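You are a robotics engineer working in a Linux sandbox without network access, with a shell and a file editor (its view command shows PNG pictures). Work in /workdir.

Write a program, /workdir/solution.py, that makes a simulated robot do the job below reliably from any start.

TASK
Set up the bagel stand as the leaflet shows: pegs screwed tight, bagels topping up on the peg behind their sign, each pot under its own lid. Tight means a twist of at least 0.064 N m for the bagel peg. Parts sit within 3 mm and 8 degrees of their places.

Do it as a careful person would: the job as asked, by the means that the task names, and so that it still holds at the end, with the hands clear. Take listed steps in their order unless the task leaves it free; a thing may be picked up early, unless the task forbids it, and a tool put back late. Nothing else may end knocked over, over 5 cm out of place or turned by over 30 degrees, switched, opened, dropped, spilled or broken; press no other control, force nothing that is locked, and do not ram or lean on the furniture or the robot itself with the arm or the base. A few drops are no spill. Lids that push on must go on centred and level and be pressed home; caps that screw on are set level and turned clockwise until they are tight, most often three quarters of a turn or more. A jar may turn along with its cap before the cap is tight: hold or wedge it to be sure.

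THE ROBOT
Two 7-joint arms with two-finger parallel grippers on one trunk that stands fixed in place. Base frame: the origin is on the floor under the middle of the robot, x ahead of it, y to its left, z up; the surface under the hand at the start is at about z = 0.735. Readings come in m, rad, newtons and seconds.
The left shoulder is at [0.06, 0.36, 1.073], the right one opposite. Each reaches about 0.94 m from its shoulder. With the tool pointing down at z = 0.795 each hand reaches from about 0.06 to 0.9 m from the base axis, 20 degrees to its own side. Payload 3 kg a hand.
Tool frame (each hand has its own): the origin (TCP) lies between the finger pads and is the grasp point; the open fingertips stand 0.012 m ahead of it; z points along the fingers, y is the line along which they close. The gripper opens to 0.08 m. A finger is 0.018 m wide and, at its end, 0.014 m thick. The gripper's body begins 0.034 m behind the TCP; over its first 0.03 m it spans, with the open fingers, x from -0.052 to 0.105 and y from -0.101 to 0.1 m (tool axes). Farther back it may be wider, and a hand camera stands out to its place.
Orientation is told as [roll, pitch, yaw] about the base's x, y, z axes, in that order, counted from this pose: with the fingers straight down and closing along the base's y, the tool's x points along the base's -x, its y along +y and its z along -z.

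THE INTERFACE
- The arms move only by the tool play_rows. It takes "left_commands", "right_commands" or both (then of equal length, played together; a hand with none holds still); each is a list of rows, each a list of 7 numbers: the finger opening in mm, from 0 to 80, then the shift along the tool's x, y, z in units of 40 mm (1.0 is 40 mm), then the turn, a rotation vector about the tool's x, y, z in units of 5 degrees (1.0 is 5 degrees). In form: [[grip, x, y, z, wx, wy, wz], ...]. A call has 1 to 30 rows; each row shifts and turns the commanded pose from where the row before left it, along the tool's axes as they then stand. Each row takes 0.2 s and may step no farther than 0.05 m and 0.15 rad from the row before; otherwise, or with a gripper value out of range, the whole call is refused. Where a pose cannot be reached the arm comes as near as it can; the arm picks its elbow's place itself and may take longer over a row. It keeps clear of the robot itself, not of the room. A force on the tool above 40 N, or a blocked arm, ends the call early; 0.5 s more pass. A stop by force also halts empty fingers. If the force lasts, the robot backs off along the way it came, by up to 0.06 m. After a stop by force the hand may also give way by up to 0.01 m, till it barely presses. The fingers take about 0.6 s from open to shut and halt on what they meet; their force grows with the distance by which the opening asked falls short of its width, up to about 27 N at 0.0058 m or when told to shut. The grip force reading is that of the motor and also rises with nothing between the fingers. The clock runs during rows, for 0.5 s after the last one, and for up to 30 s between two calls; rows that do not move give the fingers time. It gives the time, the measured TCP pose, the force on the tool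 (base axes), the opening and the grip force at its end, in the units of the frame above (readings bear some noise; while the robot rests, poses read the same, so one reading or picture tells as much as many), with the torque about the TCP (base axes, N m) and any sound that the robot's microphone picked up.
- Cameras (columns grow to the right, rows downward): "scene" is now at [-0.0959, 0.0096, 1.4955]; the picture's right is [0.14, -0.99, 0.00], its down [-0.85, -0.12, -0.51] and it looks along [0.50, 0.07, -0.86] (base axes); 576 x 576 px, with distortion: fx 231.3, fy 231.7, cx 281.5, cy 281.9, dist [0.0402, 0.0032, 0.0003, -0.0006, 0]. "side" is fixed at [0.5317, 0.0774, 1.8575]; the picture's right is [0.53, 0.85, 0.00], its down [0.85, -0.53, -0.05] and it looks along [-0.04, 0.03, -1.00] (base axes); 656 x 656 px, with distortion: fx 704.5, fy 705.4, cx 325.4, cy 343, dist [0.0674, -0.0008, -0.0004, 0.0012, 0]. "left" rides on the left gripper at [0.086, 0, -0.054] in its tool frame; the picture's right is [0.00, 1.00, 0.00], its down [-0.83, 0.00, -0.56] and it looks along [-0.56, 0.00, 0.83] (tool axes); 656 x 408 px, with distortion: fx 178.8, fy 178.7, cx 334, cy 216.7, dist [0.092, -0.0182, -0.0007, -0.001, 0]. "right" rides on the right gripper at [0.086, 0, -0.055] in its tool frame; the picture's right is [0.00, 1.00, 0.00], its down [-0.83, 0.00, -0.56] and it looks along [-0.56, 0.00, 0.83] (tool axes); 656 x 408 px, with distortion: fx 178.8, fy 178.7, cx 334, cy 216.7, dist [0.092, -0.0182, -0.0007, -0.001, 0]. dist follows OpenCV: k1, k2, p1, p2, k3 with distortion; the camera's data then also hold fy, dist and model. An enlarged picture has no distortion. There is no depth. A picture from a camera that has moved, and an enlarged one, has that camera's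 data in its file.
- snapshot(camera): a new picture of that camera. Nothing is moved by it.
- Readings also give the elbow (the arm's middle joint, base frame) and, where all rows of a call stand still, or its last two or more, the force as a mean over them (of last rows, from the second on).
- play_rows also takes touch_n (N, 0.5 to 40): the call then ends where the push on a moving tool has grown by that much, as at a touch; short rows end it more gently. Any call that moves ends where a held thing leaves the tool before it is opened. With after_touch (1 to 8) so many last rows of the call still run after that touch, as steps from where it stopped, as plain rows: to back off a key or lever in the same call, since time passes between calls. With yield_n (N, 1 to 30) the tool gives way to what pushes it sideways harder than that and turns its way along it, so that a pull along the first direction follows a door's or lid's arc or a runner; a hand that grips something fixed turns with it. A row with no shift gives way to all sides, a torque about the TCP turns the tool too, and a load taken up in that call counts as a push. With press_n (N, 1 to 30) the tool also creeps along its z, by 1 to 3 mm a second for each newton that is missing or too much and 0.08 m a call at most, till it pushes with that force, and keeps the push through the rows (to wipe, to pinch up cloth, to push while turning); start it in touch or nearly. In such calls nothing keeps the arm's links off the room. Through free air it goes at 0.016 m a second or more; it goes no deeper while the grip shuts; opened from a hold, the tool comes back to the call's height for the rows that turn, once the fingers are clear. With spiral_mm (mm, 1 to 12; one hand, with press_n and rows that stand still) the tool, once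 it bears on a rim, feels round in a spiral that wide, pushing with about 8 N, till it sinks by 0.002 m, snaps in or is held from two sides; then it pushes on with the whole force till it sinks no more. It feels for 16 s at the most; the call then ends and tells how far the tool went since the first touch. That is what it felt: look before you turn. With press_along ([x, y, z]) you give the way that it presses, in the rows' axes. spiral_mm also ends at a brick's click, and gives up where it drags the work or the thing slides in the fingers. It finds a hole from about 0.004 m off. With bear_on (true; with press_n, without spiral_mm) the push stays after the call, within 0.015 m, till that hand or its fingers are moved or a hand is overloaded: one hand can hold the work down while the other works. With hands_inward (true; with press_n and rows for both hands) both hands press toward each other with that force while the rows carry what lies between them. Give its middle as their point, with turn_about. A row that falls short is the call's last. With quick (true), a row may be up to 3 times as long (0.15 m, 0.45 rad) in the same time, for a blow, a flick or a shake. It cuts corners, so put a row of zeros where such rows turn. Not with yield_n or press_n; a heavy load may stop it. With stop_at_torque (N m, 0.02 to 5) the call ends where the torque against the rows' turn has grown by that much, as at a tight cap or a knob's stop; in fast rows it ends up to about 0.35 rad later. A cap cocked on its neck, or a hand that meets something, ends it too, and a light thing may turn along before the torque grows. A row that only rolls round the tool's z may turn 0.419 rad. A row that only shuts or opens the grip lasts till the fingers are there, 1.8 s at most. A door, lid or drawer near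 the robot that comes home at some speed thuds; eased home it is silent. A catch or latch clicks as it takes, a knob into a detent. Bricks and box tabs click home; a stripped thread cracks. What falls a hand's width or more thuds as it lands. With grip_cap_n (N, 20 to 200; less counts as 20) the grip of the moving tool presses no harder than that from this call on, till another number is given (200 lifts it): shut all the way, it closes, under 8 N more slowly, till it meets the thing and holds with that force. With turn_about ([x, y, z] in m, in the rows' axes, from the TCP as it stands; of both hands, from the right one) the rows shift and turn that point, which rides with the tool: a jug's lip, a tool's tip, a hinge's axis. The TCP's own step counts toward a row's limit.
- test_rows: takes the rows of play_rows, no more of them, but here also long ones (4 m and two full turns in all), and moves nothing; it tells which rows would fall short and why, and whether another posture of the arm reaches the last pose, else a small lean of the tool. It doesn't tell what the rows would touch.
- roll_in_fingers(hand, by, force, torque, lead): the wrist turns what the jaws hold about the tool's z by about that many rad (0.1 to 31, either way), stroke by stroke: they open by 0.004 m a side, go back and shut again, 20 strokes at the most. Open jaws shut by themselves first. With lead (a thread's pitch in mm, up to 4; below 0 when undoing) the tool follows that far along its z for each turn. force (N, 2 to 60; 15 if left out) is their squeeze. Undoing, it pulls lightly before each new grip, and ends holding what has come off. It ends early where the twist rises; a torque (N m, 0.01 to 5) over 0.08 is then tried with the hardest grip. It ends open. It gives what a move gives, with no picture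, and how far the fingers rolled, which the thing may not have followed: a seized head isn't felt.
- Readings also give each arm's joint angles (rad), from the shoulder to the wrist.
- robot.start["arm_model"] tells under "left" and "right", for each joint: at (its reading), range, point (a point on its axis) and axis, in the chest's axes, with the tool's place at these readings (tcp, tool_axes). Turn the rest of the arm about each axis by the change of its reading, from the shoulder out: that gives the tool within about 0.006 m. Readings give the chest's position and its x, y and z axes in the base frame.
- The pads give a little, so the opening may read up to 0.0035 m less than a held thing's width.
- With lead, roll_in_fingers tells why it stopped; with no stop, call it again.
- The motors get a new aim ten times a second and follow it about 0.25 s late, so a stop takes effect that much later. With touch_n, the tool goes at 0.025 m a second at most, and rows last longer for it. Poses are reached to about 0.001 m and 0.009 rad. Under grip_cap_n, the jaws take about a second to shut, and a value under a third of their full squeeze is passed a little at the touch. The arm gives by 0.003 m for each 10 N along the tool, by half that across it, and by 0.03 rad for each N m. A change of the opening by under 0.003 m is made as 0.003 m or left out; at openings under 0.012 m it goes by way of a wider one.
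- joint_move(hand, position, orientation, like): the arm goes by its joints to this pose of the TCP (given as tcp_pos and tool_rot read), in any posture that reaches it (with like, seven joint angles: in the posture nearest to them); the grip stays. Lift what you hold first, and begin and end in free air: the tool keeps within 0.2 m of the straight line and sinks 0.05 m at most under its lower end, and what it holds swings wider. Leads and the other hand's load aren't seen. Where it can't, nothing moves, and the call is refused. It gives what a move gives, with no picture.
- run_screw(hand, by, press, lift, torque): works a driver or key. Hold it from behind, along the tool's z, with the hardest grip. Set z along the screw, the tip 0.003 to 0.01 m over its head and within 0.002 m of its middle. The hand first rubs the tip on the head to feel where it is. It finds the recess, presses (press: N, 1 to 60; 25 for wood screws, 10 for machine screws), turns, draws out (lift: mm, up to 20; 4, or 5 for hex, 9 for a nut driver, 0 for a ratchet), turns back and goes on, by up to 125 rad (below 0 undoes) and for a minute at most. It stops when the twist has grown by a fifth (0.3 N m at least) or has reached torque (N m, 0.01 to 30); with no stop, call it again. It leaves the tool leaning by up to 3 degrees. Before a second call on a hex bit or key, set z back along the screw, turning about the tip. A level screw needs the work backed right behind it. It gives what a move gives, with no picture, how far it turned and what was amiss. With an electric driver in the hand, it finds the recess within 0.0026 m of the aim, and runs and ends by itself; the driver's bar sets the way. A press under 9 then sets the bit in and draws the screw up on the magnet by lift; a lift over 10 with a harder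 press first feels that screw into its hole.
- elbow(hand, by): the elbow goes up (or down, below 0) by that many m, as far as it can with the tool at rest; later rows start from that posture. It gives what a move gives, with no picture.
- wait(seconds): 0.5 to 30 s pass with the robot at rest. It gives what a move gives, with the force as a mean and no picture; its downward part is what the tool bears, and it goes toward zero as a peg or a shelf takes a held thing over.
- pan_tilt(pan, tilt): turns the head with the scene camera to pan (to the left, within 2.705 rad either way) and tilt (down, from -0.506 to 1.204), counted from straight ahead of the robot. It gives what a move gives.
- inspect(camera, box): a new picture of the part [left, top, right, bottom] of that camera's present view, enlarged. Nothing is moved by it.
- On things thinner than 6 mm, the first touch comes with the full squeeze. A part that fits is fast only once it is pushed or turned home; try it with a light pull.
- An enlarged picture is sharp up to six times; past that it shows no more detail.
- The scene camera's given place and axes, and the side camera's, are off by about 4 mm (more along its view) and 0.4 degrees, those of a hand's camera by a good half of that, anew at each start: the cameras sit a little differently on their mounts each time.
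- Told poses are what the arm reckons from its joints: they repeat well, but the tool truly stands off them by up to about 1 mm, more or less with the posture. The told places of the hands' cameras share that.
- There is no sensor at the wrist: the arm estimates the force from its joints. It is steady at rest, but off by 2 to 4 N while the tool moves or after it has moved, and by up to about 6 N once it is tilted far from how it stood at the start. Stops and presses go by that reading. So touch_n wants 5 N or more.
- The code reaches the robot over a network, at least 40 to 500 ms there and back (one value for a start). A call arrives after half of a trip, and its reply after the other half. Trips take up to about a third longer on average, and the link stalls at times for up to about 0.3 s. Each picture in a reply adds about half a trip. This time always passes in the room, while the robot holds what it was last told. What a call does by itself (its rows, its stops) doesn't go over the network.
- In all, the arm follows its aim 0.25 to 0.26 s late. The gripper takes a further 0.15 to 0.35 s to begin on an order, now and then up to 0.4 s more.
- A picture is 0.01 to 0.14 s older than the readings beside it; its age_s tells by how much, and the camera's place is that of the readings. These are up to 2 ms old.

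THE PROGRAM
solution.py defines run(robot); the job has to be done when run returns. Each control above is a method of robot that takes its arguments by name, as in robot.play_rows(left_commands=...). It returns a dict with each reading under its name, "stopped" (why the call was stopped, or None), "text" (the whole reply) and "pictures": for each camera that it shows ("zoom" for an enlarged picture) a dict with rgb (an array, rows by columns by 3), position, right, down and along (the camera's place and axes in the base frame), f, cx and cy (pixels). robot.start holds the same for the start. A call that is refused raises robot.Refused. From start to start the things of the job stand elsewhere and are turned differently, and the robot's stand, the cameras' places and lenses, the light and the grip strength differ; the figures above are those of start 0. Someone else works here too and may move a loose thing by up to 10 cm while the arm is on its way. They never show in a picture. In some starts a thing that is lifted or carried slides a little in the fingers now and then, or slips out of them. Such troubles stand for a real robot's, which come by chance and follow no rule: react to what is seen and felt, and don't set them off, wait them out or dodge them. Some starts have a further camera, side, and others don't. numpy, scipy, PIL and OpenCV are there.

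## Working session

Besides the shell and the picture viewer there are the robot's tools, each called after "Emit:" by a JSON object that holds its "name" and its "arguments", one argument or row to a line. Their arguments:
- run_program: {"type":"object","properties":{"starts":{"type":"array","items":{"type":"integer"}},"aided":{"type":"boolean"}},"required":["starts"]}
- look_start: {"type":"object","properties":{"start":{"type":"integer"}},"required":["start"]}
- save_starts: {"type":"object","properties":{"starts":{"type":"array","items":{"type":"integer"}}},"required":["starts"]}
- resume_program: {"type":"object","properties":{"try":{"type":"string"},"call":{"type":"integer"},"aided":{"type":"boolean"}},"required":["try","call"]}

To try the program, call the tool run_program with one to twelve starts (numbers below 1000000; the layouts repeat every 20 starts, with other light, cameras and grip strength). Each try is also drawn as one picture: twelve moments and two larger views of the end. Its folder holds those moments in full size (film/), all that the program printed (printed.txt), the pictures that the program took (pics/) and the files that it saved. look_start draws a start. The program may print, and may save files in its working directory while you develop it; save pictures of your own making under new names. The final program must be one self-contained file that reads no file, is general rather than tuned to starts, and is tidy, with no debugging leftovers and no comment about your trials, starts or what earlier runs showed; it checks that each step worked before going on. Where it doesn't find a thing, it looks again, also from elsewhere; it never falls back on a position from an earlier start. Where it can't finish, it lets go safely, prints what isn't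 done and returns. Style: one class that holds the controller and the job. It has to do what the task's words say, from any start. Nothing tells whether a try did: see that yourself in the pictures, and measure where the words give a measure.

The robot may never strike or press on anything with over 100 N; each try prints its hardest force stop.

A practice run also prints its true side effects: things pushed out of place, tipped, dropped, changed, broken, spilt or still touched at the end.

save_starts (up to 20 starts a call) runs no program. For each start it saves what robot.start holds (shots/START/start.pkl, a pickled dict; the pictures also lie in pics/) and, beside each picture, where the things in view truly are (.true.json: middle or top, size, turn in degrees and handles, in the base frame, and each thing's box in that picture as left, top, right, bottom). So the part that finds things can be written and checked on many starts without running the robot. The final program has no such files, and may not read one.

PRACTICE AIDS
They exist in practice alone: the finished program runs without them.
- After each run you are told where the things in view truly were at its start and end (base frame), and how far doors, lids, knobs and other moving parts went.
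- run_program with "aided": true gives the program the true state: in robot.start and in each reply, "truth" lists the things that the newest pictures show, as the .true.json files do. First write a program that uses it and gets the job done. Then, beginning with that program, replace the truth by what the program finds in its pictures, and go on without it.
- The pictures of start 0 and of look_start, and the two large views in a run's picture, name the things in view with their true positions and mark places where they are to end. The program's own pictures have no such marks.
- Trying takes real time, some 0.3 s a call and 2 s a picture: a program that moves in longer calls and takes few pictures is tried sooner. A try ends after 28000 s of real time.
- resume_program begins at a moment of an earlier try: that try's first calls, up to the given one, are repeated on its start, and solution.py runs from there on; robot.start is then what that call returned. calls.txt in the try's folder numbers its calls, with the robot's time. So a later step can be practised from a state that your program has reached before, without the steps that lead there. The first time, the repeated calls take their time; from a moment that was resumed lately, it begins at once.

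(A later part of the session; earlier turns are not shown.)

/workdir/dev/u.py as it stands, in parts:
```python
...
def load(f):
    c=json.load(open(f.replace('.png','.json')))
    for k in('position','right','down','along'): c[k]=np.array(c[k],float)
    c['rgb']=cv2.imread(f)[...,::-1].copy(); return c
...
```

```bash
cd /workdir && sed -n 420,790p dev/job.py
```

```text
    # ------------------------------------------------------------ planning

    def obstacles(self, *but):
        held = [self.load.thing] if self.load else []
        points = np.vstack([np.zeros((0, 3))] + [apply(thing.pose, thing.shape.cloud)
                                                 for thing in self.things(self.tray, *held, *but)])
        return points[points[:, 2] > TABLE + 5 * MM]

    def site(self, thing, pose):
        """A pose of a thing, with what the hand has to keep clear of there."""
        floor = self.support(pose[None, :3, 3])[0]
        under = [other for other in self.parts if other.placed and length(other.pose[:2, 3] - pose[:2, 3]) < 10 * MM]
        points = self.obstacles(thing, *under)
        return Record(pose=pose, floor=floor,
                      points=points[(length(points[:, :2] - pose[:2, 3]) < 0.33) & (points[:, 2] > floor + MM)])

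    def best_tool(self, hand, kind, site, grasp, opening):
        """The merit (zero at best) and the pose of the tool that holds a thing at a site with the most room."""
        pieces, twist, choices = hand_pieces(opening), twist_of(hand, self.tool(hand)), []
        for turn in range(0, 360, 180 if kind == "sign" else 15):
            tool = site.pose @ upright((0, 0, 0), turn * DEG) @ grasp
            if in_reach(hand, tool) and in_reach(hand, shifted(tool, 0.08 * UP)) and not any(
                    hand == other and np.allclose(tool[:2], pose[:2], atol=0.02) for other, pose in self.beyond_reach):
                strain = max(length(wrist_of(hand, tool)) - 0.685, 0) / 0.01 + (twist_of(hand, tool) / 2.4) ** 8
                choices.append((strain + abs(twist_of(hand, tool) - twist) / 1.5 + (1 + tool[2, 2]) * 25, tool))
        best = (-np.inf, None)
        for cost, tool in sorted(choices, key=lambda choice: choice[0]):
            if -cost > best[0]:
                room = clearance(hand, tool, pieces, site.points, site.floor)
                eye = apply(tool, self.cameras[hand].mount[:3, 3]) + 15 * MM * UP
                merit = -cost - 15 * max(1 - room / ROOMY, 0) ** 2 - 5 * (not in_sight(eye, site.pose[:3, 3], site.points))
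                if room > 1.5 * MM and merit > best[0]:
                    best = (merit, tool)
        return best

    def holds(self, thing, site, room, tilts=TILTS):
        """For each hand and grasp that can be used at a site: its merit, its tool pose and the thing's width."""
        found = {}
        for hand in SIDES:
            for tilt in tilts:
                for index, (grasp, width) in enumerate(grasps_of(thing.kind, tilt * DEG)):
                    merit, tool = self.best_tool(hand, thing.kind, site, grasp, width + 2 * room)
                    if tool is not None:
                        found[hand, tilt, index] = Record(merit=merit - index / 4, hand=hand, tool=tool, width=width)
        return found

    def best_transfer(self, picks, puts):
        plans = [Record(merit=pick.merit + puts[key].merit - (pick.hand != self.busy_hand), pick=pick, put=puts[key])
                 for key, pick in picks.items() if key in puts]
        return max(plans, key=lambda plan: plan.merit, default=Record(merit=-np.inf))

    def free_spots(self, thing, towards):
        """Bare places on the table with room for the thing, those on the way to a point first."""
        spots = self.spots(25 * MM)
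        spots = spots[(distance_to_pieces([self.table], spots) < -50 * MM)
                      & np.all([length((spots - shoulder)[:, :2]) < 0.77 for shoulder in SHOULDERS.values()], axis=0)]
        points = np.vstack([self.obstacles(thing), apply(self.tray.pose, self.tray.shape.cloud)])
        room = cKDTree(points[:, :2]).query(spots[:, :2])[0]
        spots, room = spots[room > 45 * MM], room[room > 45 * MM]
        detour = length(spots - middle_of(thing)) + length(spots - towards) / 2
        return spots[np.argsort(detour - 6 * np.minimum(room, 0.08))]

    def plan(self, thing, step):
        """How to bring a thing to its place: at once, or by way of a spot from where that can be done."""
        picks = self.holds(thing, self.site(thing, thing.pose), 8 * MM)
        goal = self.board.pose @ step.place
        puts = self.holds(thing, self.site(thing, goal), 4 * MM, step.tilts)
        best, enough = self.best_transfer(picks, puts), max((put.merit for put in puts.values()), default=-np.inf) - 10
        best.via = None
        for spot in self.free_spots(thing, goal[:3, 3])[:24:3] if best.merit < enough and picks else ():
            for turn in resting_turns(thing.kind)[::2]:
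                site = self.site(thing, frame(turn, spot))
                halts = self.holds(thing, site, 8 * MM)
                plan = self.best_transfer(picks, halts)
                plan.merit += self.best_transfer(halts, puts).merit - 3
                if plan.merit > best.merit:
                    best, plan.via = plan, site.pose
            if best.merit > enough:
                break
        best.thing = thing
        return best

    # ------------------------------------------------------------ handling

    def choose(self, things, step):
        """The best plan for one of these things that the arm can follow."""
        for _ in range(8):
            plan = max((self.plan(thing, step) for thing in things), key=lambda plan: plan.merit)
            if plan.merit == -np.inf:
                break
            self.make_way_for(plan.pick.hand)
            if self.reaches(plan.pick.hand, plan.pick.tool) and self.reaches(plan.put.hand, plan.put.tool):
                return plan
        raise RuntimeError("no hand can bring it to its place")

    def fetch(self, step):
        """Takes up a thing for this step; returns the plan for it."""
        plan = self.choose(self.candidates(step), step)
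        thing = plan.thing
        for _ in range(5):
            hand, tool = plan.pick.hand, plan.pick.tool
            self.note("plan", hand, float(plan.merit), "via", None if plan.via is None else plan.via[:2, 3], "pick", tool[:3, 3], twist_of(hand, tool) / DEG, np.arcsin(-tool[2, 0]) / DEG,
                      "put", plan.put.tool[:3, 3], twist_of(hand, plan.put.tool) / DEG)
            self.opening[hand] = plan.pick.width + 16 * MM
            clear = top_of(thing) + 14 * MM - tool[2, 3]
            self.travel(hand, shifted(tool, (clear + 55 * MM) * UP))
            view = self.look(hand, middle_of(thing), 0.18)
            self.refresh(view)
            if not (self.locate([view], thing, 0.012) or self.locate([view], thing, 0.13)):
                thing.pose = None
                raise RuntimeError("it is not where it was")
            self.read_toppings(view)
            if step.label not in (thing.colour, thing.flavour):
                raise RuntimeError("that one has another topping")
            plan = self.choose([thing], step)
            if plan.pick.hand == hand and is_close(plan.pick.tool, tool, 15 * MM, 20 * DEG) and self.take(plan, clear):
                return plan
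        raise RuntimeError("it could not be taken")

    def take(self, plan, clear):
        """From above a thing: looks once more from close by, then goes down, grips it and lifts it."""
        hand, thing, tool = plan.pick.hand, plan.thing, plan.pick.tool
        grip = apply(inverse(thing.pose), tool[:3, 3])
        self.opening[hand] = plan.pick.width + 16 * MM
        self.move_freely(hand, [shifted(tool, (clear + 6 * MM) * UP)])
        seen = self.locate([self.look(hand, middle_of(thing), 0.085)], thing, 0.006)
        if not seen or length(apply(thing.pose, grip) - tool[:3, 3]) > 5 * MM:
            self.move_freely(hand, [shifted(self.tool(hand), 50 * MM * UP)])
            return False
        tool = frame(tool[:3, :3], apply(thing.pose, grip))
        if self.move(hand, [shifted(tool, clear * UP), tool], touch_n=6):
            self.note("touched", (self.tool(hand)[:3, 3] - tool[:3, 3]) / MM)
            if self.tool(hand)[2, 3] - tool[2, 3] > 8 * MM:
                raise RuntimeError("the fingers met something on their way down")
        grasp = inverse(thing.pose) @ self.tool(hand)
        self.load = Record(hand=hand, thing=thing, width=plan.pick.width, grasp=grasp, taken=grasp, source=thing.pose)
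        if thing.kind == "bagel":
            self.cradle(hand, plan.pick.width)
        else:
            self.set_fingers(hand, 0)
        self.note("grip", self.state[hand + "_gripper_width"] / MM, self.state[hand + "_gripper_force"], (self.tool(hand)[:3, 3] - tool[:3, 3]) / MM)
        if not self.is_holding():
            raise RuntimeError("the fingers missed it")
        self.move_freely(hand, [shifted(self.tool(hand), 20 * MM * UP)])
        self.check_load(self.look(hand, middle_of(thing), 0.085))
        return True

    def cradle(self, hand, width):
        """Grips a soft thing lightly. The jaws' least step, made from just clear of it, goes past what is asked;
        asked for less than its width, they would squeeze with 20 N."""
        for wanted in (2.8, 2.3, 2, 1.6, 1.2, 1, 1, 1):
            self.set_fingers(hand, width + 0.8 * MM)
            clear, touch = self.grip(hand)
            for step in (1.9 * MM, 2.2 * MM, 2.6 * MM) if touch < 0.6 else ():
                self.set_fingers(hand, clear - step)
                if self.grip(hand)[0] < clear - MM:
                    break
            first = self.grip(hand)[1]
            self.call("wait", seconds=0.5 if first < 7 else 1.5)
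            held, force = self.grip(hand)
            self.note("cradle", width / MM, clear / MM, touch, held / MM, first, force)
            if touch < 0.6 and wanted < (first + force) / 2 < 7 and force > 1:
                self.opening[hand] = held - 0.3 * MM
                return
            width = max(held, clear - 3 * MM) + min(force, 3) * 0.4 * MM
            self.set_fingers(hand, width + 6.5 * MM)

    def grip(self, hand):
        return self.state[hand + "_gripper_width"], self.state[hand + "_gripper_force"]

    def is_holding(self):
        for _ in range(3):
            width, force = self.grip(self.load.hand)
            if -7 * MM < width - self.load.width < 2.5 * MM and force > 0.45:
                return True
            self.call("wait", seconds=0.5)
        return False

    def check_load(self, view):
        """Makes sure that the load is still held, and well enough to be put in its place."""
        if not self.is_holding():
            raise RuntimeError("it slipped out of the fingers")
        lean = 3 * DEG if self.load.thing.kind == "peg" else 10 * DEG
        if not (self.measure_load(view) and is_close(self.load.grasp, self.load.taken, 5 * MM, 25 * DEG)
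                and length(self.load.grasp[2, :3] - self.load.taken[2, :3]) < lean):
            raise RuntimeError("it slid in the fingers")

    def tool_for(self, goal):
        """The tool's pose that brings the load to the goal with the least turn."""
        thing = self.load.thing
        turn = wrap(2 * (yaw_of(thing.pose) - yaw_of(goal))) / 2 if thing.kind == "sign" else 0
        return upright(goal[:3, 3], yaw_of(thing.pose) - turn) @ self.load.grasp

    def let_go(self):
        """Opens the fingers and draws the hand up and clear."""
        hand, thing, width = self.load.hand, self.load.thing, self.load.width
        self.load = None
        self.set_fingers(hand, max(width, self.state[hand + "_gripper_width"]) + 8 * MM)
        tool = self.tool(hand)
        self.move(hand, [shifted(tool, max(top_of(thing) + 45 * MM - tool[2, 3], 45 * MM) * UP)])

    def set_down(self, spot):
        """Stands the load on the table, in about this pose."""
        hand, thing = self.load.hand, self.load.thing
        tool = spot @ self.load.taken
        self.travel(hand, shifted(tool, 20 * MM * UP))
        if self.is_holding() and self.measure_load(self.look(hand, middle_of(thing), 0.085)):
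            level, site = self.tool_for(spot), self.site(thing, spot)
            if clearance(hand, level, hand_pieces(self.load.width + 8 * MM), site.points, site.floor) > 2 * MM:
                tool = level
        self.move(hand, [shifted(tool, max(self.tool(hand)[2, 3] - tool[2, 3], 8 * MM) * UP),
                         shifted(tool, -0.5 * MM * UP)], touch_n=5)
        thing.pose = upright(np.r_[thing.pose[:2, 3], spot[2, 3]], yaw_of(thing.pose))
        self.let_go()

    def aim(self, step):
        """Measures the load and the board in one picture; returns the tool's pose that joins them."""
        entry = apply(self.board.pose, step.place[:3, 3] + step.depth * UP)
        view = self.look(self.load.hand, (entry + middle_of(self.load.thing)) / 2, 0.12)
        self.check_load(view)
        return self.tool_for(self.measure_board(view, entry) @ step.place)

    def insert(self, plan, step):
        """Lowers the load into its place; where it stands on the rim, feels for the place close by."""
        hand = self.load.hand
        self.travel(hand, shifted(plan.put.tool, (step.hover + 16 * MM) * UP))
        self.move_freely(hand, [shifted(self.aim(step), step.hover * UP)])
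        for aside in FEELS:
            tool = shifted(self.aim(step), self.board.pose[:3, :3] @ aside)
            if step.kind == "sign":
                tool = shifted(tool, -SIGN_SHADE * tool[:3, 0] * [1, 1, 0])
            self.settle(hand, shifted(tool, (step.depth + 3 * MM) * UP))
            self.note("entry", aside / MM, (self.tool(hand)[:3, 3] - tool[:3, 3]) / MM, spin_of(self.tool(hand)[:3, :3] @ tool[:3, :3].T) / DEG)
            stopped = self.move(hand, [shifted(tool, -step.beyond * UP)], pace=max(step.depth / 10, 1.5 * MM), touch_n=5)
            self.note("seated", bool(stopped), (self.tool(hand)[:3, 3] - tool[:3, 3]) / MM, np.array(self.state[hand + "_force"]))
            if not self.is_holding():
                raise RuntimeError("it slipped out of the fingers")
            short = self.tool(hand)[2, 3] - tool[2, 3]
            if short < step.slack:
                return
            self.move_freely(hand, [shifted(self.tool(hand), (step.hover + MM - short) * UP)])
        raise RuntimeError("it does not go into its place")

    def screw(self, hand):
        """Turns the peg on its stud till the twist rises at once, then once more with the fingers shut hard."""
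        for _ in range(7):
            reply = self.call("roll_in_fingers", hand=hand, by=12, torque=PEG_TORQUE, lead=1.0)
            self.note("roll", self.tool(hand)[:3, 3], reply["fingers rolled"], reply["strokes"])
            if reply["stopped"] and reply["fingers rolled"] < 2:
                break
        else:
            raise RuntimeError("it does not get tight")
        ahead = np.clip(twist_of(hand, self.tool(hand)) + 2.3, 0, 1.6)
        self.move_freely(hand, [self.tool(hand) @ upright((0, 0, 0), ahead - 1.6)])
        self.set_fingers(hand, 0)
        self.call("play_rows", **{hand + "_commands": [[0, 0, 0, 0, 0, 0, 0.1 / (5 * DEG)]] * 16})

    def press(self, hand):
        before = self.tool(hand)[2, 3]
        self.call("play_rows", **{hand + "_commands": [[self.opening[hand] / MM, 0, 0, 0, 0, 0, 0]] * 8}, press_n=15,
                  press_along=(-self.tool(hand)[2, :3]).tolist())
        self.note("pressed", (self.tool(hand)[2, 3] - before) / MM, np.array(self.state[hand + "_force"]))

    def confirm(self, hand, thing, step):
        """Looks at a thing that should be in its place now, in doubt from other sides; if it is, the step is done."""
        for turn in (None, 100, -10):
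            thing.pose = self.board.pose @ step.place
            view = self.look(hand, middle_of(thing), 0.12) if turn is None else self.look_from(
                hand, middle_of(thing), 0.1, SIDES[hand] * turn * DEG, 0.13)
            thing.pose = goal = self.measure_board(view, middle_of(thing)) @ step.place
            share = fit_edges([view], thing, self.around(thing), [2 * MM, 2 * MM, 3 * MM], [2 * DEG] * 3, 6 * MM)
            offset = inverse(goal) @ thing.pose
            self.note("placed", step.name, float(share), *map(float, match_of(view, thing, self.things(thing))), offset[:3, 3] / MM, spin_of(offset[:3, :3]) / DEG)
            if share > SURE[thing.kind] and is_close(thing.pose, goal, 5 * MM, 6 * DEG):
                thing.pose, thing.placed, step.thing = goal, True, thing
                return
        thing.rough = True
        raise RuntimeError("it does not sit in its place")

    # ------------------------------------------------------------ the steps

    @staticmethod
    def make_steps():
        def step(kind, label, place, rise, depth, tilts=TILTS, after=None):
            return Record(kind=kind, label=label, name=f"{label} {kind}", place=upright(place + rise * MM * UP),
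                          depth=depth * MM, beyond=0 if kind == "bagel" else 2 * MM, tilts=tilts, after=after,
                          hover=(depth + (14 if kind == "sign" else 6)) * MM, slack=SLACK[kind] * MM,
                          thing=None, tries=0)

        steps = [step("peg", "beech", stud, 0, 8, (0,)) for stud in STUDS]
        for rise, tilts in ((13, PAST_PEG), (33, PAST_PEG), (53, TILTS)):
            steps += [step("bagel", flavour, stud, rise, 95 - rise, tilts, below)
                      for flavour, stud, below in zip(FLAVOURS, STUDS, steps[-3:])]
        steps += [step("sign", flavour, slot, -SLOT_DEPTH, SLOT_DEPTH) for flavour, slot in zip(FLAVOURS, SLOTS)]
        steps += [step("pot", colour, well, -WELL_DEPTH, WELL_DEPTH) for colour, well in zip(POT_COLOURS, WELLS)]
        return steps + [step("lid", colour, well, 28 - WELL_DEPTH, 6, after=pot)
                        for colour, well, pot in zip(POT_COLOURS, WELLS, steps[-2:])]

    def candidates(self, step):
        return [thing for thing in self.loose() if thing.pose is not None and thing.kind == step.kind
                and step.label in (thing.colour, thing.flavour)]

    def do_step(self, step):
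        if not self.candidates(step):
            self.search(lambda: self.candidates(step), 0.2)
        for _ in range(4):
            plan = self.fetch(step)
            if plan.via is None:
                break
            self.set_down(plan.put.tool @ inverse(self.load.taken))
        else:
            raise RuntimeError("it cannot be brought nearer")
        hand = plan.pick.hand
        self.insert(plan, step)
        if step.kind == "peg":
            self.screw(hand)
        if step.kind == "lid":
            self.press(hand)
        self.let_go()
        self.confirm(hand, plan.thing, step)

    def put_back(self):
        """Stands the load where it came from, or else lowers it where it is."""
        try:
            self.set_down(self.load.source)
        except self.troubles:
            if self.load and self.is_holding():
                tool = self.tool(self.load.hand)
                self.move(self.load.hand, [shifted(tool, (TABLE + 15 * MM - tool[2, 3]) * UP)], touch_n=5)

    def recover(self, step):
        """Puts back what the hand still holds, sees whether what it lost fell into place, and draws it clear."""
        if self.load and self.is_holding():
            self.put_back()
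        if self.load:
            hand, thing, spot = self.load.hand, self.load.thing, self.load.thing.pose[:3, 3]
            thing.pose = upright(np.r_[spot[:2], self.support(spot[None])], yaw_of(thing.pose))
            self.let_go()
            if step.kind != "peg" and length(spot[:2] - (self.board.pose @ step.place)[:2, 3]) < 15 * MM:
                self.confirm(hand, thing, step)
        elif self.busy_hand:
            tool = self.tool(self.busy_hand)
            self.move(self.busy_hand, [shifted(tool, max(TABLE + 0.14 - tool[2, 3], 0) * UP)])

    def succeeds(self, name, action, *arguments):
        try:
            action(*arguments)
            return True
        except self.troubles as trouble:
            self.report(f"{name}: {trouble}")
            return False

    def next_step(self):
        return next((step for step in self.steps
                     if not step.thing and step.tries < 7 and (step.after is None or step.after.thing)), None)

    def work(self):
        while step := self.next_step():
            if not self.surveyed and not any(self.succeeds("survey", self.survey) for _ in range(3)):
                break
            step.tries += 1
            if not self.succeeds(step.name, self.do_step, step):
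                self.succeeds(step.name, self.recover, step)
                self.surveyed &= step.tries != 4
        for hand in SIDES:
            self.succeeds("hands clear", self.rest, hand)
        missing = [step.name for step in self.steps if not step.thing]
        self.report("not done: " + ", ".join(missing) if missing else "the bagel stand is set up")
```

```bash
cd /workdir && cat dev/geo.py dev/dbg.py dev/xa.py dev/x9.py dev/fake.py dev/t8.py dev/s1.py dev/s2.py
```

```text
"""Sets up the bagel stand: pegs, bagels, signs, pots and lids, in the leaflet's order."""
from types import SimpleNamespace as Record

import cv2
import numpy as np
from scipy.spatial import ConvexHull, cKDTree
from scipy.spatial.transform import Rotation

MM = 0.001
DEG = np.pi / 180
UP = np.array([0.0, 0.0, 1.0])
DOWN = np.diag([-1.0, 1.0, -1.0])  # the tool's axes at zero roll, pitch and yaw
TABLE = 0.735


# ---------------------------------------------------------------- poses

def spin(vector):
    return Rotation.from_rotvec(vector).as_matrix()


def spin_of(matrix):
    return Rotation.from_matrix(matrix).as_rotvec()


def frame(turn=np.eye(3), origin=(0, 0, 0)):
    pose = np.eye(4)
    pose[:3, :3], pose[:3, 3] = turn, origin
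    return pose


def inverse(pose):
    return frame(pose[:3, :3].T, -pose[:3, :3].T @ pose[:3, 3])


def apply(pose, points):
    return np.asarray(points) @ pose[:3, :3].T + pose[:3, 3]


def shifted(pose, by):
    return frame(pose[:3, :3], pose[:3, 3] + by)


def upright(origin, yaw=0.0):
    return frame(spin(yaw * UP), origin)


def tool_pose(origin, yaw, tilt=0.0):
    """Fingers down, closing along a level line; a tilt above zero lifts the camera's side."""
    return frame(spin(yaw * UP) @ DOWN @ spin([0, tilt, 0]), origin)


def yaw_of(pose):
    return np.arctan2(-pose[0, 1], pose[1, 1])


def wrap(angle):
    return (angle + np.pi) % (2 * np.pi) - np.pi


def length(vectors):
    return np.linalg.norm(vectors, axis=-1)


def unit(vectors):
    return vectors / np.maximum(length(vectors), 1e-12)[..., None]


# ---------------------------------------------------------------- shapes of the things

def make_shape(profile, colours, core=None, grain=3.0):
    """A body whose profile (mm) is swept round the z axis, or round a flat rectangle of half sides core."""
    points, paints = [np.array(profile[0], float)], []
    for index, (a, b) in enumerate(zip(profile, profile[1:])):
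        count = int(np.ceil(length(np.subtract(b, a)) / grain))
        points += list(np.linspace(a, b, count + 1)[1:])
        paints += [colours.get(index, 0)] * count
    radius, height = np.array(points).T
    if core is None:
        angle = np.arange(48) * np.pi / 24
        outline = radius[:, None, None] * np.stack([np.cos(angle), np.sin(angle)], -1)
    else:
        corners = np.array([[1, -1], [1, 1], [-1, 1], [-1, -1], [1, -1]], float)
        sides = 2 * (np.array(core) + radius.max())
        ring = np.vstack([np.linspace(corners[i], corners[i + 1], int(sides[(i + 1) % 2] / grain) + 1,
                                      endpoint=False) for i in range(4)])
        outline = (radius[:, None, None] + core) * ring
    rings = np.dstack([outline, np.broadcast_to(height[:, None], outline.shape[:2])]) * MM
    ahead = np.roll(rings, -1, 1)
    areas = np.cross(ahead[1:] - rings[:-1], rings[1:] - ahead[:-1]) / 2
    number = np.arange(areas[..., 0].size).reshape(areas.shape[:2])
    starts = np.vstack([rings[1:-1].reshape(-1, 3), rings[:-1].reshape(-1, 3)])
    ends = np.vstack([ahead[1:-1].reshape(-1, 3), rings[1:].reshape(-1, 3)])
    pairs = np.vstack([np.stack([number[:-1], number[1:]], -1).reshape(-1, 2),
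                       np.stack([np.roll(number, 1, 1), number], -1).reshape(-1, 2)])
    normals = unit(areas.reshape(-1, 3))
    raster = np.zeros((int(height.max() * 4) + 80, int(radius.max() * 4) + 40), np.uint8)
    cv2.fillPoly(raster, [np.round(np.array(profile) * 4 + [0, 40]).astype(np.int32)], 1)
    field = cv2.distanceTransform(1 - raster, cv2.DIST_L2, 5) - cv2.distanceTransform(raster, cv2.DIST_L2, 5)
    vertices = rings.reshape(-1, 3)
    spread = np.unique(np.round(vertices / (max(grain, 4) * MM)), axis=0, return_index=True)[1]
    sizes = length(areas).ravel()
    chunks = [rings[radius > radius.max() / 2].reshape(-1, 3), rings[radius <= radius.max() / 2].reshape(-1, 3)]
    return Record(core=core, height=height.max() * MM, field=field * MM / 4,
                  cloud=vertices[spread], hull=vertices[ConvexHull(vertices).vertices],
                  chunks=[chunk[ConvexHull(chunk).vertices] for chunk in chunks],
                  faces=(rings[:-1] + rings[1:] + ahead[:-1] + ahead[1:]).reshape(-1, 3) / 4,
                  normals=normals, paints=np.repeat(paints, rings.shape[1]),
                  spots=np.searchsorted(np.cumsum(sizes), sizes.sum() * (np.arange(409) + 0.5) / 409),
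                  edges=(starts + ends) / 2, runs=unit(ends - starts), pairs=pairs,
                  sharp=(normals[pairs[:, 0]] * normals[pairs[:, 1]]).sum(1) < 0.3)


def distance_to(thing, points):
    """Signed distance from points to a thing's surface; true up to 10 mm."""
    shape, local = thing.shape, apply(inverse(thing.pose), points) / MM
    if shape.core is None:
        radius = np.hypot(local[..., 0], local[..., 1])
    else:
        radius = (np.abs(local[..., :2]) - shape.core).max(-1)
    rows = np.clip(local[..., 2] * 4 + 40.5, 0, shape.field.shape[0] - 1).astype(int)
    columns = np.clip(radius * 4 + 0.5, 0, shape.field.shape[1] - 1).astype(int)
    return shape.field[rows, columns]


def make_slab(half_x, half_y, height, bevel, grain, feet=0):
    r = half_y
    profile = [(0, feet), (r - bevel, feet), (r, feet + bevel), (r, height - bevel), (r - bevel, height), (0, height)]
    return make_shape(profile, {}, (half_x - half_y, 0), grain)


SHAPES = {
    "peg": make_shape([(0, 0), (20, 0), (20, 11.7), (18.7, 13), (6.5, 13), (6.5, 91), (3.5, 95), (0, 95)], {}),
    "bagel": make_shape([(19.4 + 10.3 * np.sin(a) * (1 + np.cos(a) ** 2 / 12), 10 - 10 * np.cos(a) * (1 + np.sin(a) ** 2 / 12))
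                         for a in np.arange(26) * np.pi / 12], {}),
    "sign": make_slab(25, 5, 34, 0.5, 2),
    "pot": make_shape([(0, 0), (22.5, 0), (24, 1.5), (24, 33), (23, 34), (20.5, 34), (20.5, 22), (0, 22)],
                      {5: 2, 6: 1}),
    "lid": make_shape([(0, 0), (18, 0), (20, 4), (20, 6), (25, 6), (25, 9), (15, 11.5), (6.5, 12), (7.5, 24),
                       (5, 27), (0, 27)], {}),
    "board": make_slab(150, 100, 25, 0.3, 6, feet=3),
    "tray": make_slab(130, 130, 7, 0.5, 8),
    "leaflet": make_slab(212, 150, 2, 0.2, 10),
}


import pickle as _pk, time as _tm, traceback as _tb
np.set_printoptions(precision=2, suppress=True)
class _P(_pk.Pickler):
    def persistent_id(self, o):
        for k, s in SHAPES.items():
            if o is s: return k
class _U(_pk.Unpickler):
    def persistent_load(self, k): return SHAPES[k]
def _fmt(x):
    if isinstance(x, np.ndarray): return "[" + " ".join("%.4g" % round(float(v), 4 if np.abs(x).max() < 1.2 else 1) for v in x.ravel()) + "]"
    return "%.3g" % x if isinstance(x, float) else x
class Debug(BagelStand):
    n = 0
    def __init__(self, robot, resume=None):
        if resume:
            self.__dict__ = _U(open("/workdir/runs/" + resume, "rb")).load()
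            self.robot, self.state = robot, robot.start
        else:
            super().__init__(robot)
        self.f = open("log.txt", "w"); self.looks = {}
    def log(self, *a):
        print(self.n, "t=%.0f" % self.state.get("time", 0), *[_fmt(x) for x in a], file=self.f, flush=True)
    note = log
    def call(self, control, **k):
        self.n += 1
        r = super().call(control, **k)
        if r.get("stopped") or r.get("sound"): self.log(control, "STOPPED", str(r.get("stopped"))[:90], r.get("sound") or "")
        self.reply = r
        return r
    def look(self, name, point, radius):
        v = super().look(name, point, radius)
        self.looks[self.n] = dict(name=name, pose=v.pose, tool=v.tool, width=self.state.get(name + "_gripper_width"), table=self.cameras[name].table,
            things=[(t.kind, t.colour, t.flavour, t.placed, None if t.pose is None else t.pose.copy()) for t in (self.leaflet, self.board, self.tray, *self.parts)], truth=self.reply.get("truth"))
        if len(self.looks) % 10 == 0: self.dump()
        return v
    def keep(self):
        _P(open("state_%d.pkl" % self.n, "wb")).dump({k: v for k, v in self.__dict__.items() if k not in ("robot", "state", "f", "looks", "reply")})
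    def do_step(self, step):
        self.log("STEP", [s is step for s in self.steps].index(True), step.name); self.keep()
        return super().do_step(step)
    def report(self, text):
        self.log("REPORT", text)
        if "not done" in text or "set up" in text: print(text[:200])
        self.reports = getattr(self, "reports", 0) + 1
        if self.reports > 12: raise KeyError("too many troubles")
    def dump(self):
        _pk.dump(dict(looks=self.looks, table=None if self.table is None else self.table.corners, bare=self.bare, mounts={k: c.mount for k, c in self.cameras.items()}, tones={k: c.table for k, c in self.cameras.items()},
            things=[(t.kind, t.colour, t.flavour, t.placed, t.pose) for t in (self.leaflet, self.board, self.tray, *self.parts)], truth=self.robot.start.get("truth")), open("looks.pkl", "wb"))
def run(robot):
    j = Debug(robot)
    try:
        j.work()
    except Exception:
        j.log("CRASH", _tb.format_exc()); print("CRASH")
    j.dump()
def run(robot):
    j = Debug(robot, "017_start113/state_128.pkl")
    old = j.steps; j.steps = j.make_steps()[:9]; j.surveyed = True; j.fixtures = [j.leaflet, j.board, j.tray]; j.reports = 5
    for a, b in zip(j.steps[:3], old): a.thing = b.thing
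    try:
        j.work()
    except Exception:
        j.log("CRASH", _tb.format_exc()); print("CRASH")
    j.dump()
# offline robot: replays scene pictures of an earlier run by cropping; moves kinematically
exec(open('/workdir/solution.py').read())
import pickle, json, time
class Fake:
    Refused=ValueError
    def __init__(s,n):
        s.start=pickle.load(open(f'/workdir/shots/{n%20}/start.pkl','rb')); s.st={k:v for k,v in s.start.items() if k!='pictures'}; s.n=n; import glob; s.files=sorted(glob.glob(f'/workdir/runs/007_start{n}/pics/*_zoom.png'))
    def play_rows(s,**k):
        for h in SIDES:
            rows=k.get(h+'_commands')
            if not rows: continue
            assert len(rows)<=30
            R=Rotation.from_euler('xyz',s.st[h+'_tool_rot']).as_matrix()@DOWN; p=np.array(s.st[h+'_tcp_pos'])
            for r in rows:
                assert length(r[1:4])*0.04<=0.05 and length(r[4:])*5*DEG<=0.15
                p=p+R@r[1:4]*0.04; R=R@spin(np.array(r[4:])*5*DEG)
            s.st={**s.st,h+'_tcp_pos':p,h+'_tool_rot':Rotation.from_matrix(R@DOWN).as_euler('xyz'),'time':s.st['time']+0.2*len(rows)+0.5}
        return s.st
    def inspect(s,camera,box):
        f=s.files.pop(0)[:-4]
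        c=json.load(open(f+'.json')); c['rgb']=cv2.imread(f+'.png')[...,::-1]
        return {'pictures':{'zoom':c}}
    def test_rows(s,**k): return {'text':'every row is in reach'}
import os,sys; os.chdir('/tmp')
exec(open('/workdir/dev/fake.py').read())
Debug.calibrate=lambda s,h:None
for n in range(int(sys.argv[1]),int(sys.argv[2])):
    j=Debug(Fake(n)); j.survey(); t=time.time(); line=f'{n} '
    for st in j.steps:
        for k in range(3):
            c=j.candidates(st)
            if not c: line+='none '; break
            p=max((j.plan(th,st) for th in c),key=lambda p:p.merit)
            if p.merit==-np.inf: line+=f'FAIL({st.name}) '; break
            j.busy_hand=p.pick.hand
            line+=f"{st.kind[0]}{p.pick.hand[0].upper()}{-p.merit:.0f}"+(f"/{np.arcsin(-p.pick.tool[2,0])/DEG:.0f}" if p.pick.tool[2,2]>-0.999 else '')+('>' if p.via is not None else ' ')
            if p.via is None: p.thing.pose=j.board.pose@st.place; p.thing.placed=True; break
            p.thing.pose=p.via
    print(line,round(time.time()-t),flush=True)
import sys,re,glob
for f in sorted(glob.glob('runs/%s*/log.txt'%sys.argv[1])):
    out=[];cur=None
    for l in open(f):
        w=l.split()
        if len(w)<3: continue
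        if w[2]=='STEP': cur=w[4][:3]+w[5][:3]; ent=[]
        if w[2]=='plan': tilt=round(float(re.search(r'\] (\S+) (\S+) put',l).group(2)))
        if w[2]=='entry': ent.append(re.search(r'\[(.*?)\]',l).group(1))
        if w[2]=='seated': ent[-1]=(ent[-1].replace(' ',',')+':' if ent[-1]!='0 0 0' else '')+'%.1f'%float(re.search(r'\[(.*?)\]',l).group(1).split()[2])
        if w[2]=='placed' and 'bag' not in cur: out.append('%s t%d %s m%.2f/%.2f'%(cur,tilt,' '.join(ent),float(w[6]),float(w[7])))
    print(f[5:17],' | '.join(out))
import sys,re,glob
import numpy as np
for f in sorted(glob.glob('runs/%s*/log.txt'%sys.argv[1])):
    out=[];cur=''
    for l in open(f):
        w=l.split()
        if len(w)<3: continue
        if w[2]=='STEP':
            if out and sys.argv[2] in cur: print(f[14:17],cur,' '.join(out))
            cur=w[4][:3]+w[5][:3]; out=[]
        V=[np.array(x.split(),float) for x in re.findall(r'\[(.*?)\]',l)] if w[2] in('load','entry','seated') else []
        if w[2]=='plan': out=['%s t%d'%(w[3][0],round(float(re.search(r'\] (\S+) (\S+) put',l).group(2))))]
        if w[2]=='load' and V: out.append('(%.1f %.1f %.1f p%.0f)'%(*V[0],V[1][1]))
        if w[2]=='entry' and V[0].any(): out.append('<%g,%g>'%(V[0][0],V[0][1]))
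        if w[2]=='seated': out.append('S%.1f'%V[0][2])
```

```bash
cd /workdir && ls runs | tail -14 | tr '\n' ' '; ls runs/023_start123 | grep -v state_ | tr '\n' ' '; sed -n '5,9p' runs/023_start123/calls.txt | cut -c1-300; python - <<'E'
import pickle, numpy as np
np.set_printoptions(precision=4,suppress=True)
s=pickle.load(open('shots/0/start.pkl','rb'))
for h in ('left','right'):
    m=s['arm_model'][h]
    print(h, type(m), m.keys() if isinstance(m,dict) else len(m))
    print(str(m)[:1500])
print([k for k in s])
E
grep -h BEYOND runs/023*/log.txt | cut -c1-260 | head -12
```

```text
022_start118 022_start119 023_start120 023_start121 023_start122 023_start123 023_start124 023_start125 023_start126 023_start127 023_start128 023_start129 023_start130 023_start131 calls.txt film film.png log.txt looks.pkl pics printed.txt solution.py 5 9.7 s inspect
6 10.7 s inspect
7 10.8 s inspect
8 11.0 s inspect
9 20.3 s play_rows
left <class 'dict'> dict_keys(['at', 'range', 'point', 'axis', 'slides', 'tcp', 'tool_axes'])
{'at': [0.1768, 0.20089, 0.08395, 1.91707, -0.01972, 1.02468, 0.2693], 'range': [[-2.86234, 2.86234], [-1.72788, 1.72788], [-2.86234, 2.86234], [0.10472, 3.03687], [-2.86234, 2.86234], [-0.57596, 3.12414], [-3.64774, 2.07694]], 'point': [[0.06, 0.36, 0.0], [0.06, 0.36, 0.0], [0.1221, 0.3489, 0.3096], [0.2002, 0.3279, 0.2932], [0.5582, 0.2308, 0.1642], [0.5582, 0.2308, 0.1642], [0.643, 0.2074, 0.0572]], 'axis': [[0.0, 0.0, -1.0], [0.1759, 0.9844, 0.0], [-0.1964, 0.0351, -0.9799], [0.2561, 0.9665, -0.0167], [-0.8236, 0.2273, 0.5196], [0.2661, 0.964, 0.0001], [0.0002, -0.0002, 1.0]], 'slides': [False, False, False, False, False, False, False], 'tcp': [0.643, 0.2074, -0.0428], 'tool_axes': [[-1.0, -0.0001, 0.0002], [-0.0001, 1.0, 0.0002], [-0.0002, 0.0002, -1.0]]}
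right <class 'dict'> dict_keys(['at', 'range', 'point', 'axis', 'slides', 'tcp', 'tool_axes'])
{'at': [0.15813, -0.10664, 0.09495, 2.38569, 0.01326, 0.86202, 0.24312], 'range': [[-2.86234, 2.86234], [-1.72788, 1.72788], [-2.86234, 2.86234], [0.10472, 3.03687], [-2.86234, 2.86234], [-0.57596, 3.12414], [-3.64774, 2.07694]], 'point': [[0.06, -0.36, 0.0], [0.06, -0.36, 0.0], [0.0268, -0.3653, 0.3142], [0.1062, -0.3447, 0.3229], [0.441, -0.2603, 0.1356], [0.441, -0.2603, 0.1356], [0.5263, -0.239, 0.0286]], 'axis': [[0.0, 0.0, 1.0], [-0.1575, 0.9875, 0.0], [-0.1051, -0.0168, 0.9943], [-0.2499, 0.9682, -0.0101], [0.7367, 0.1834, -0.6509], [-0.2415, 0.9704, 0.0], [0.0, 0.0, -1.0]], 'slides': [False, False, False, False, False, False, False], 'tcp': [0.5263, -0.239, -0.0714], 'tool_axes': [[-1.0, -0.0007, 0.0], [-0.0007, 1.0, 0.0], [0.0, 0.0, -1.0]]}
['stopped', 'text', 'time', 'left_tcp_pos', 'left_tool_rot', 'left_force', 'left_torque', 'left_gripper_width', 'left_gripper_force', 'left_joint angles', 'left_elbow', 'right_tcp_pos', 'right_tool_rot', 'right_force', 'right_torque', 'right_gripper_width', 'right_gripper_force', 'right_joint angles', 'right_elbow', 'chest position', 'chest axes', 'head pan, tilt', 'pictures', 'arm_model']
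165 t=488 BEYOND left [0.5392 0.3513 0.7878] left hand would fall short: row 6 (row 6: joint 6 at its end (1 is at the shoulder); short by 0.036 m and 0.0 rad; another posture of the arm reaches 
420 t=912 BEYOND right [0.6958 -0.1088 0.7689] right hand would fall short: row 1, 2, 3 (row 1: joint 1 at its end (1 is at the shoulder); short by 0.01 m and 0.035 rad; another posture of the arm 
422 t=912 BEYOND right [0.5901 0.2102 0.7912] right hand would fall short: row 1, 2, 7, 8, 9, 10, 11, 12 (row 1: joint 1 at its end (1 is at the shoulder); short by 0.01 m and 0.105 rad; another p
423 t=912 BEYOND right [0.6958 -0.1088 0.7689] right hand would fall short: row 9, 10, 11 (row 9: joint 1 at its end (1 is at the shoulder); short by 0.001 m and 0.14 rad; another posture of the ar
425 t=912 BEYOND right [0.5901 0.2102 0.7912] right hand would fall short: row 1, 2, 3, 4, 5, 6 (row 1: joint 1 at its end (1 is at the shoulder); short by 0.031 m and 0.07 rad; another posture of
427 t=912 BEYOND right [0.7379 -0.0044 0.767] right hand would fall short: row 2, 3, 4, 5 (row 2: joint 1 at its end (1 is at the shoulder); short by 0.031 m and 0.244 rad; another posture of the 
429 t=912 BEYOND right [0.7379 -0.0044 0.767] right hand would fall short: row 4, 5, 6 (row 4: joint 1 at its end (1 is at the shoulder); short by 0.019 m and 0.227 rad; another posture of the arm
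431 t=912 BEYOND right [0.7373 -0.004 0.7682] right hand would fall short: row 4, 5 (row 4: joint 1 at its end (1 is at the shoulder); short by 0.023 m and 0.209 rad; another posture of the arm re
477 t=1006 BEYOND right [0.575 0.1114 0.7912] right hand would fall short: row 5, 6, 7 (row 5: joint 1 at its end (1 is at the shoulder); short by 0.03 m and 0.052 rad; another posture of the arm 
479 t=1006 BEYOND right [0.5745 0.1114 0.7867] right hand would fall short: row 5, 6, 7 (row 5: joint 1 at its end (1 is at the shoulder); short by 0.024 m and 0.052 rad; another posture of the arm
481 t=1006 BEYOND right [0.575 0.1114 0.7912] right hand would fall short: row 7, 8 (row 7: joint 1 at its end (1 is at the shoulder); short by 0.045 m and 0.209 rad; another posture of the arm re
483 t=1006 BEYOND right [0.5741 0.1115 0.7869] right hand would fall short: row 5, 6, 7 (row 5: joint 1, 2 at its end (1 is at the shoulder); short by 0.02 m and 0.035 rad; another posture of the a
```

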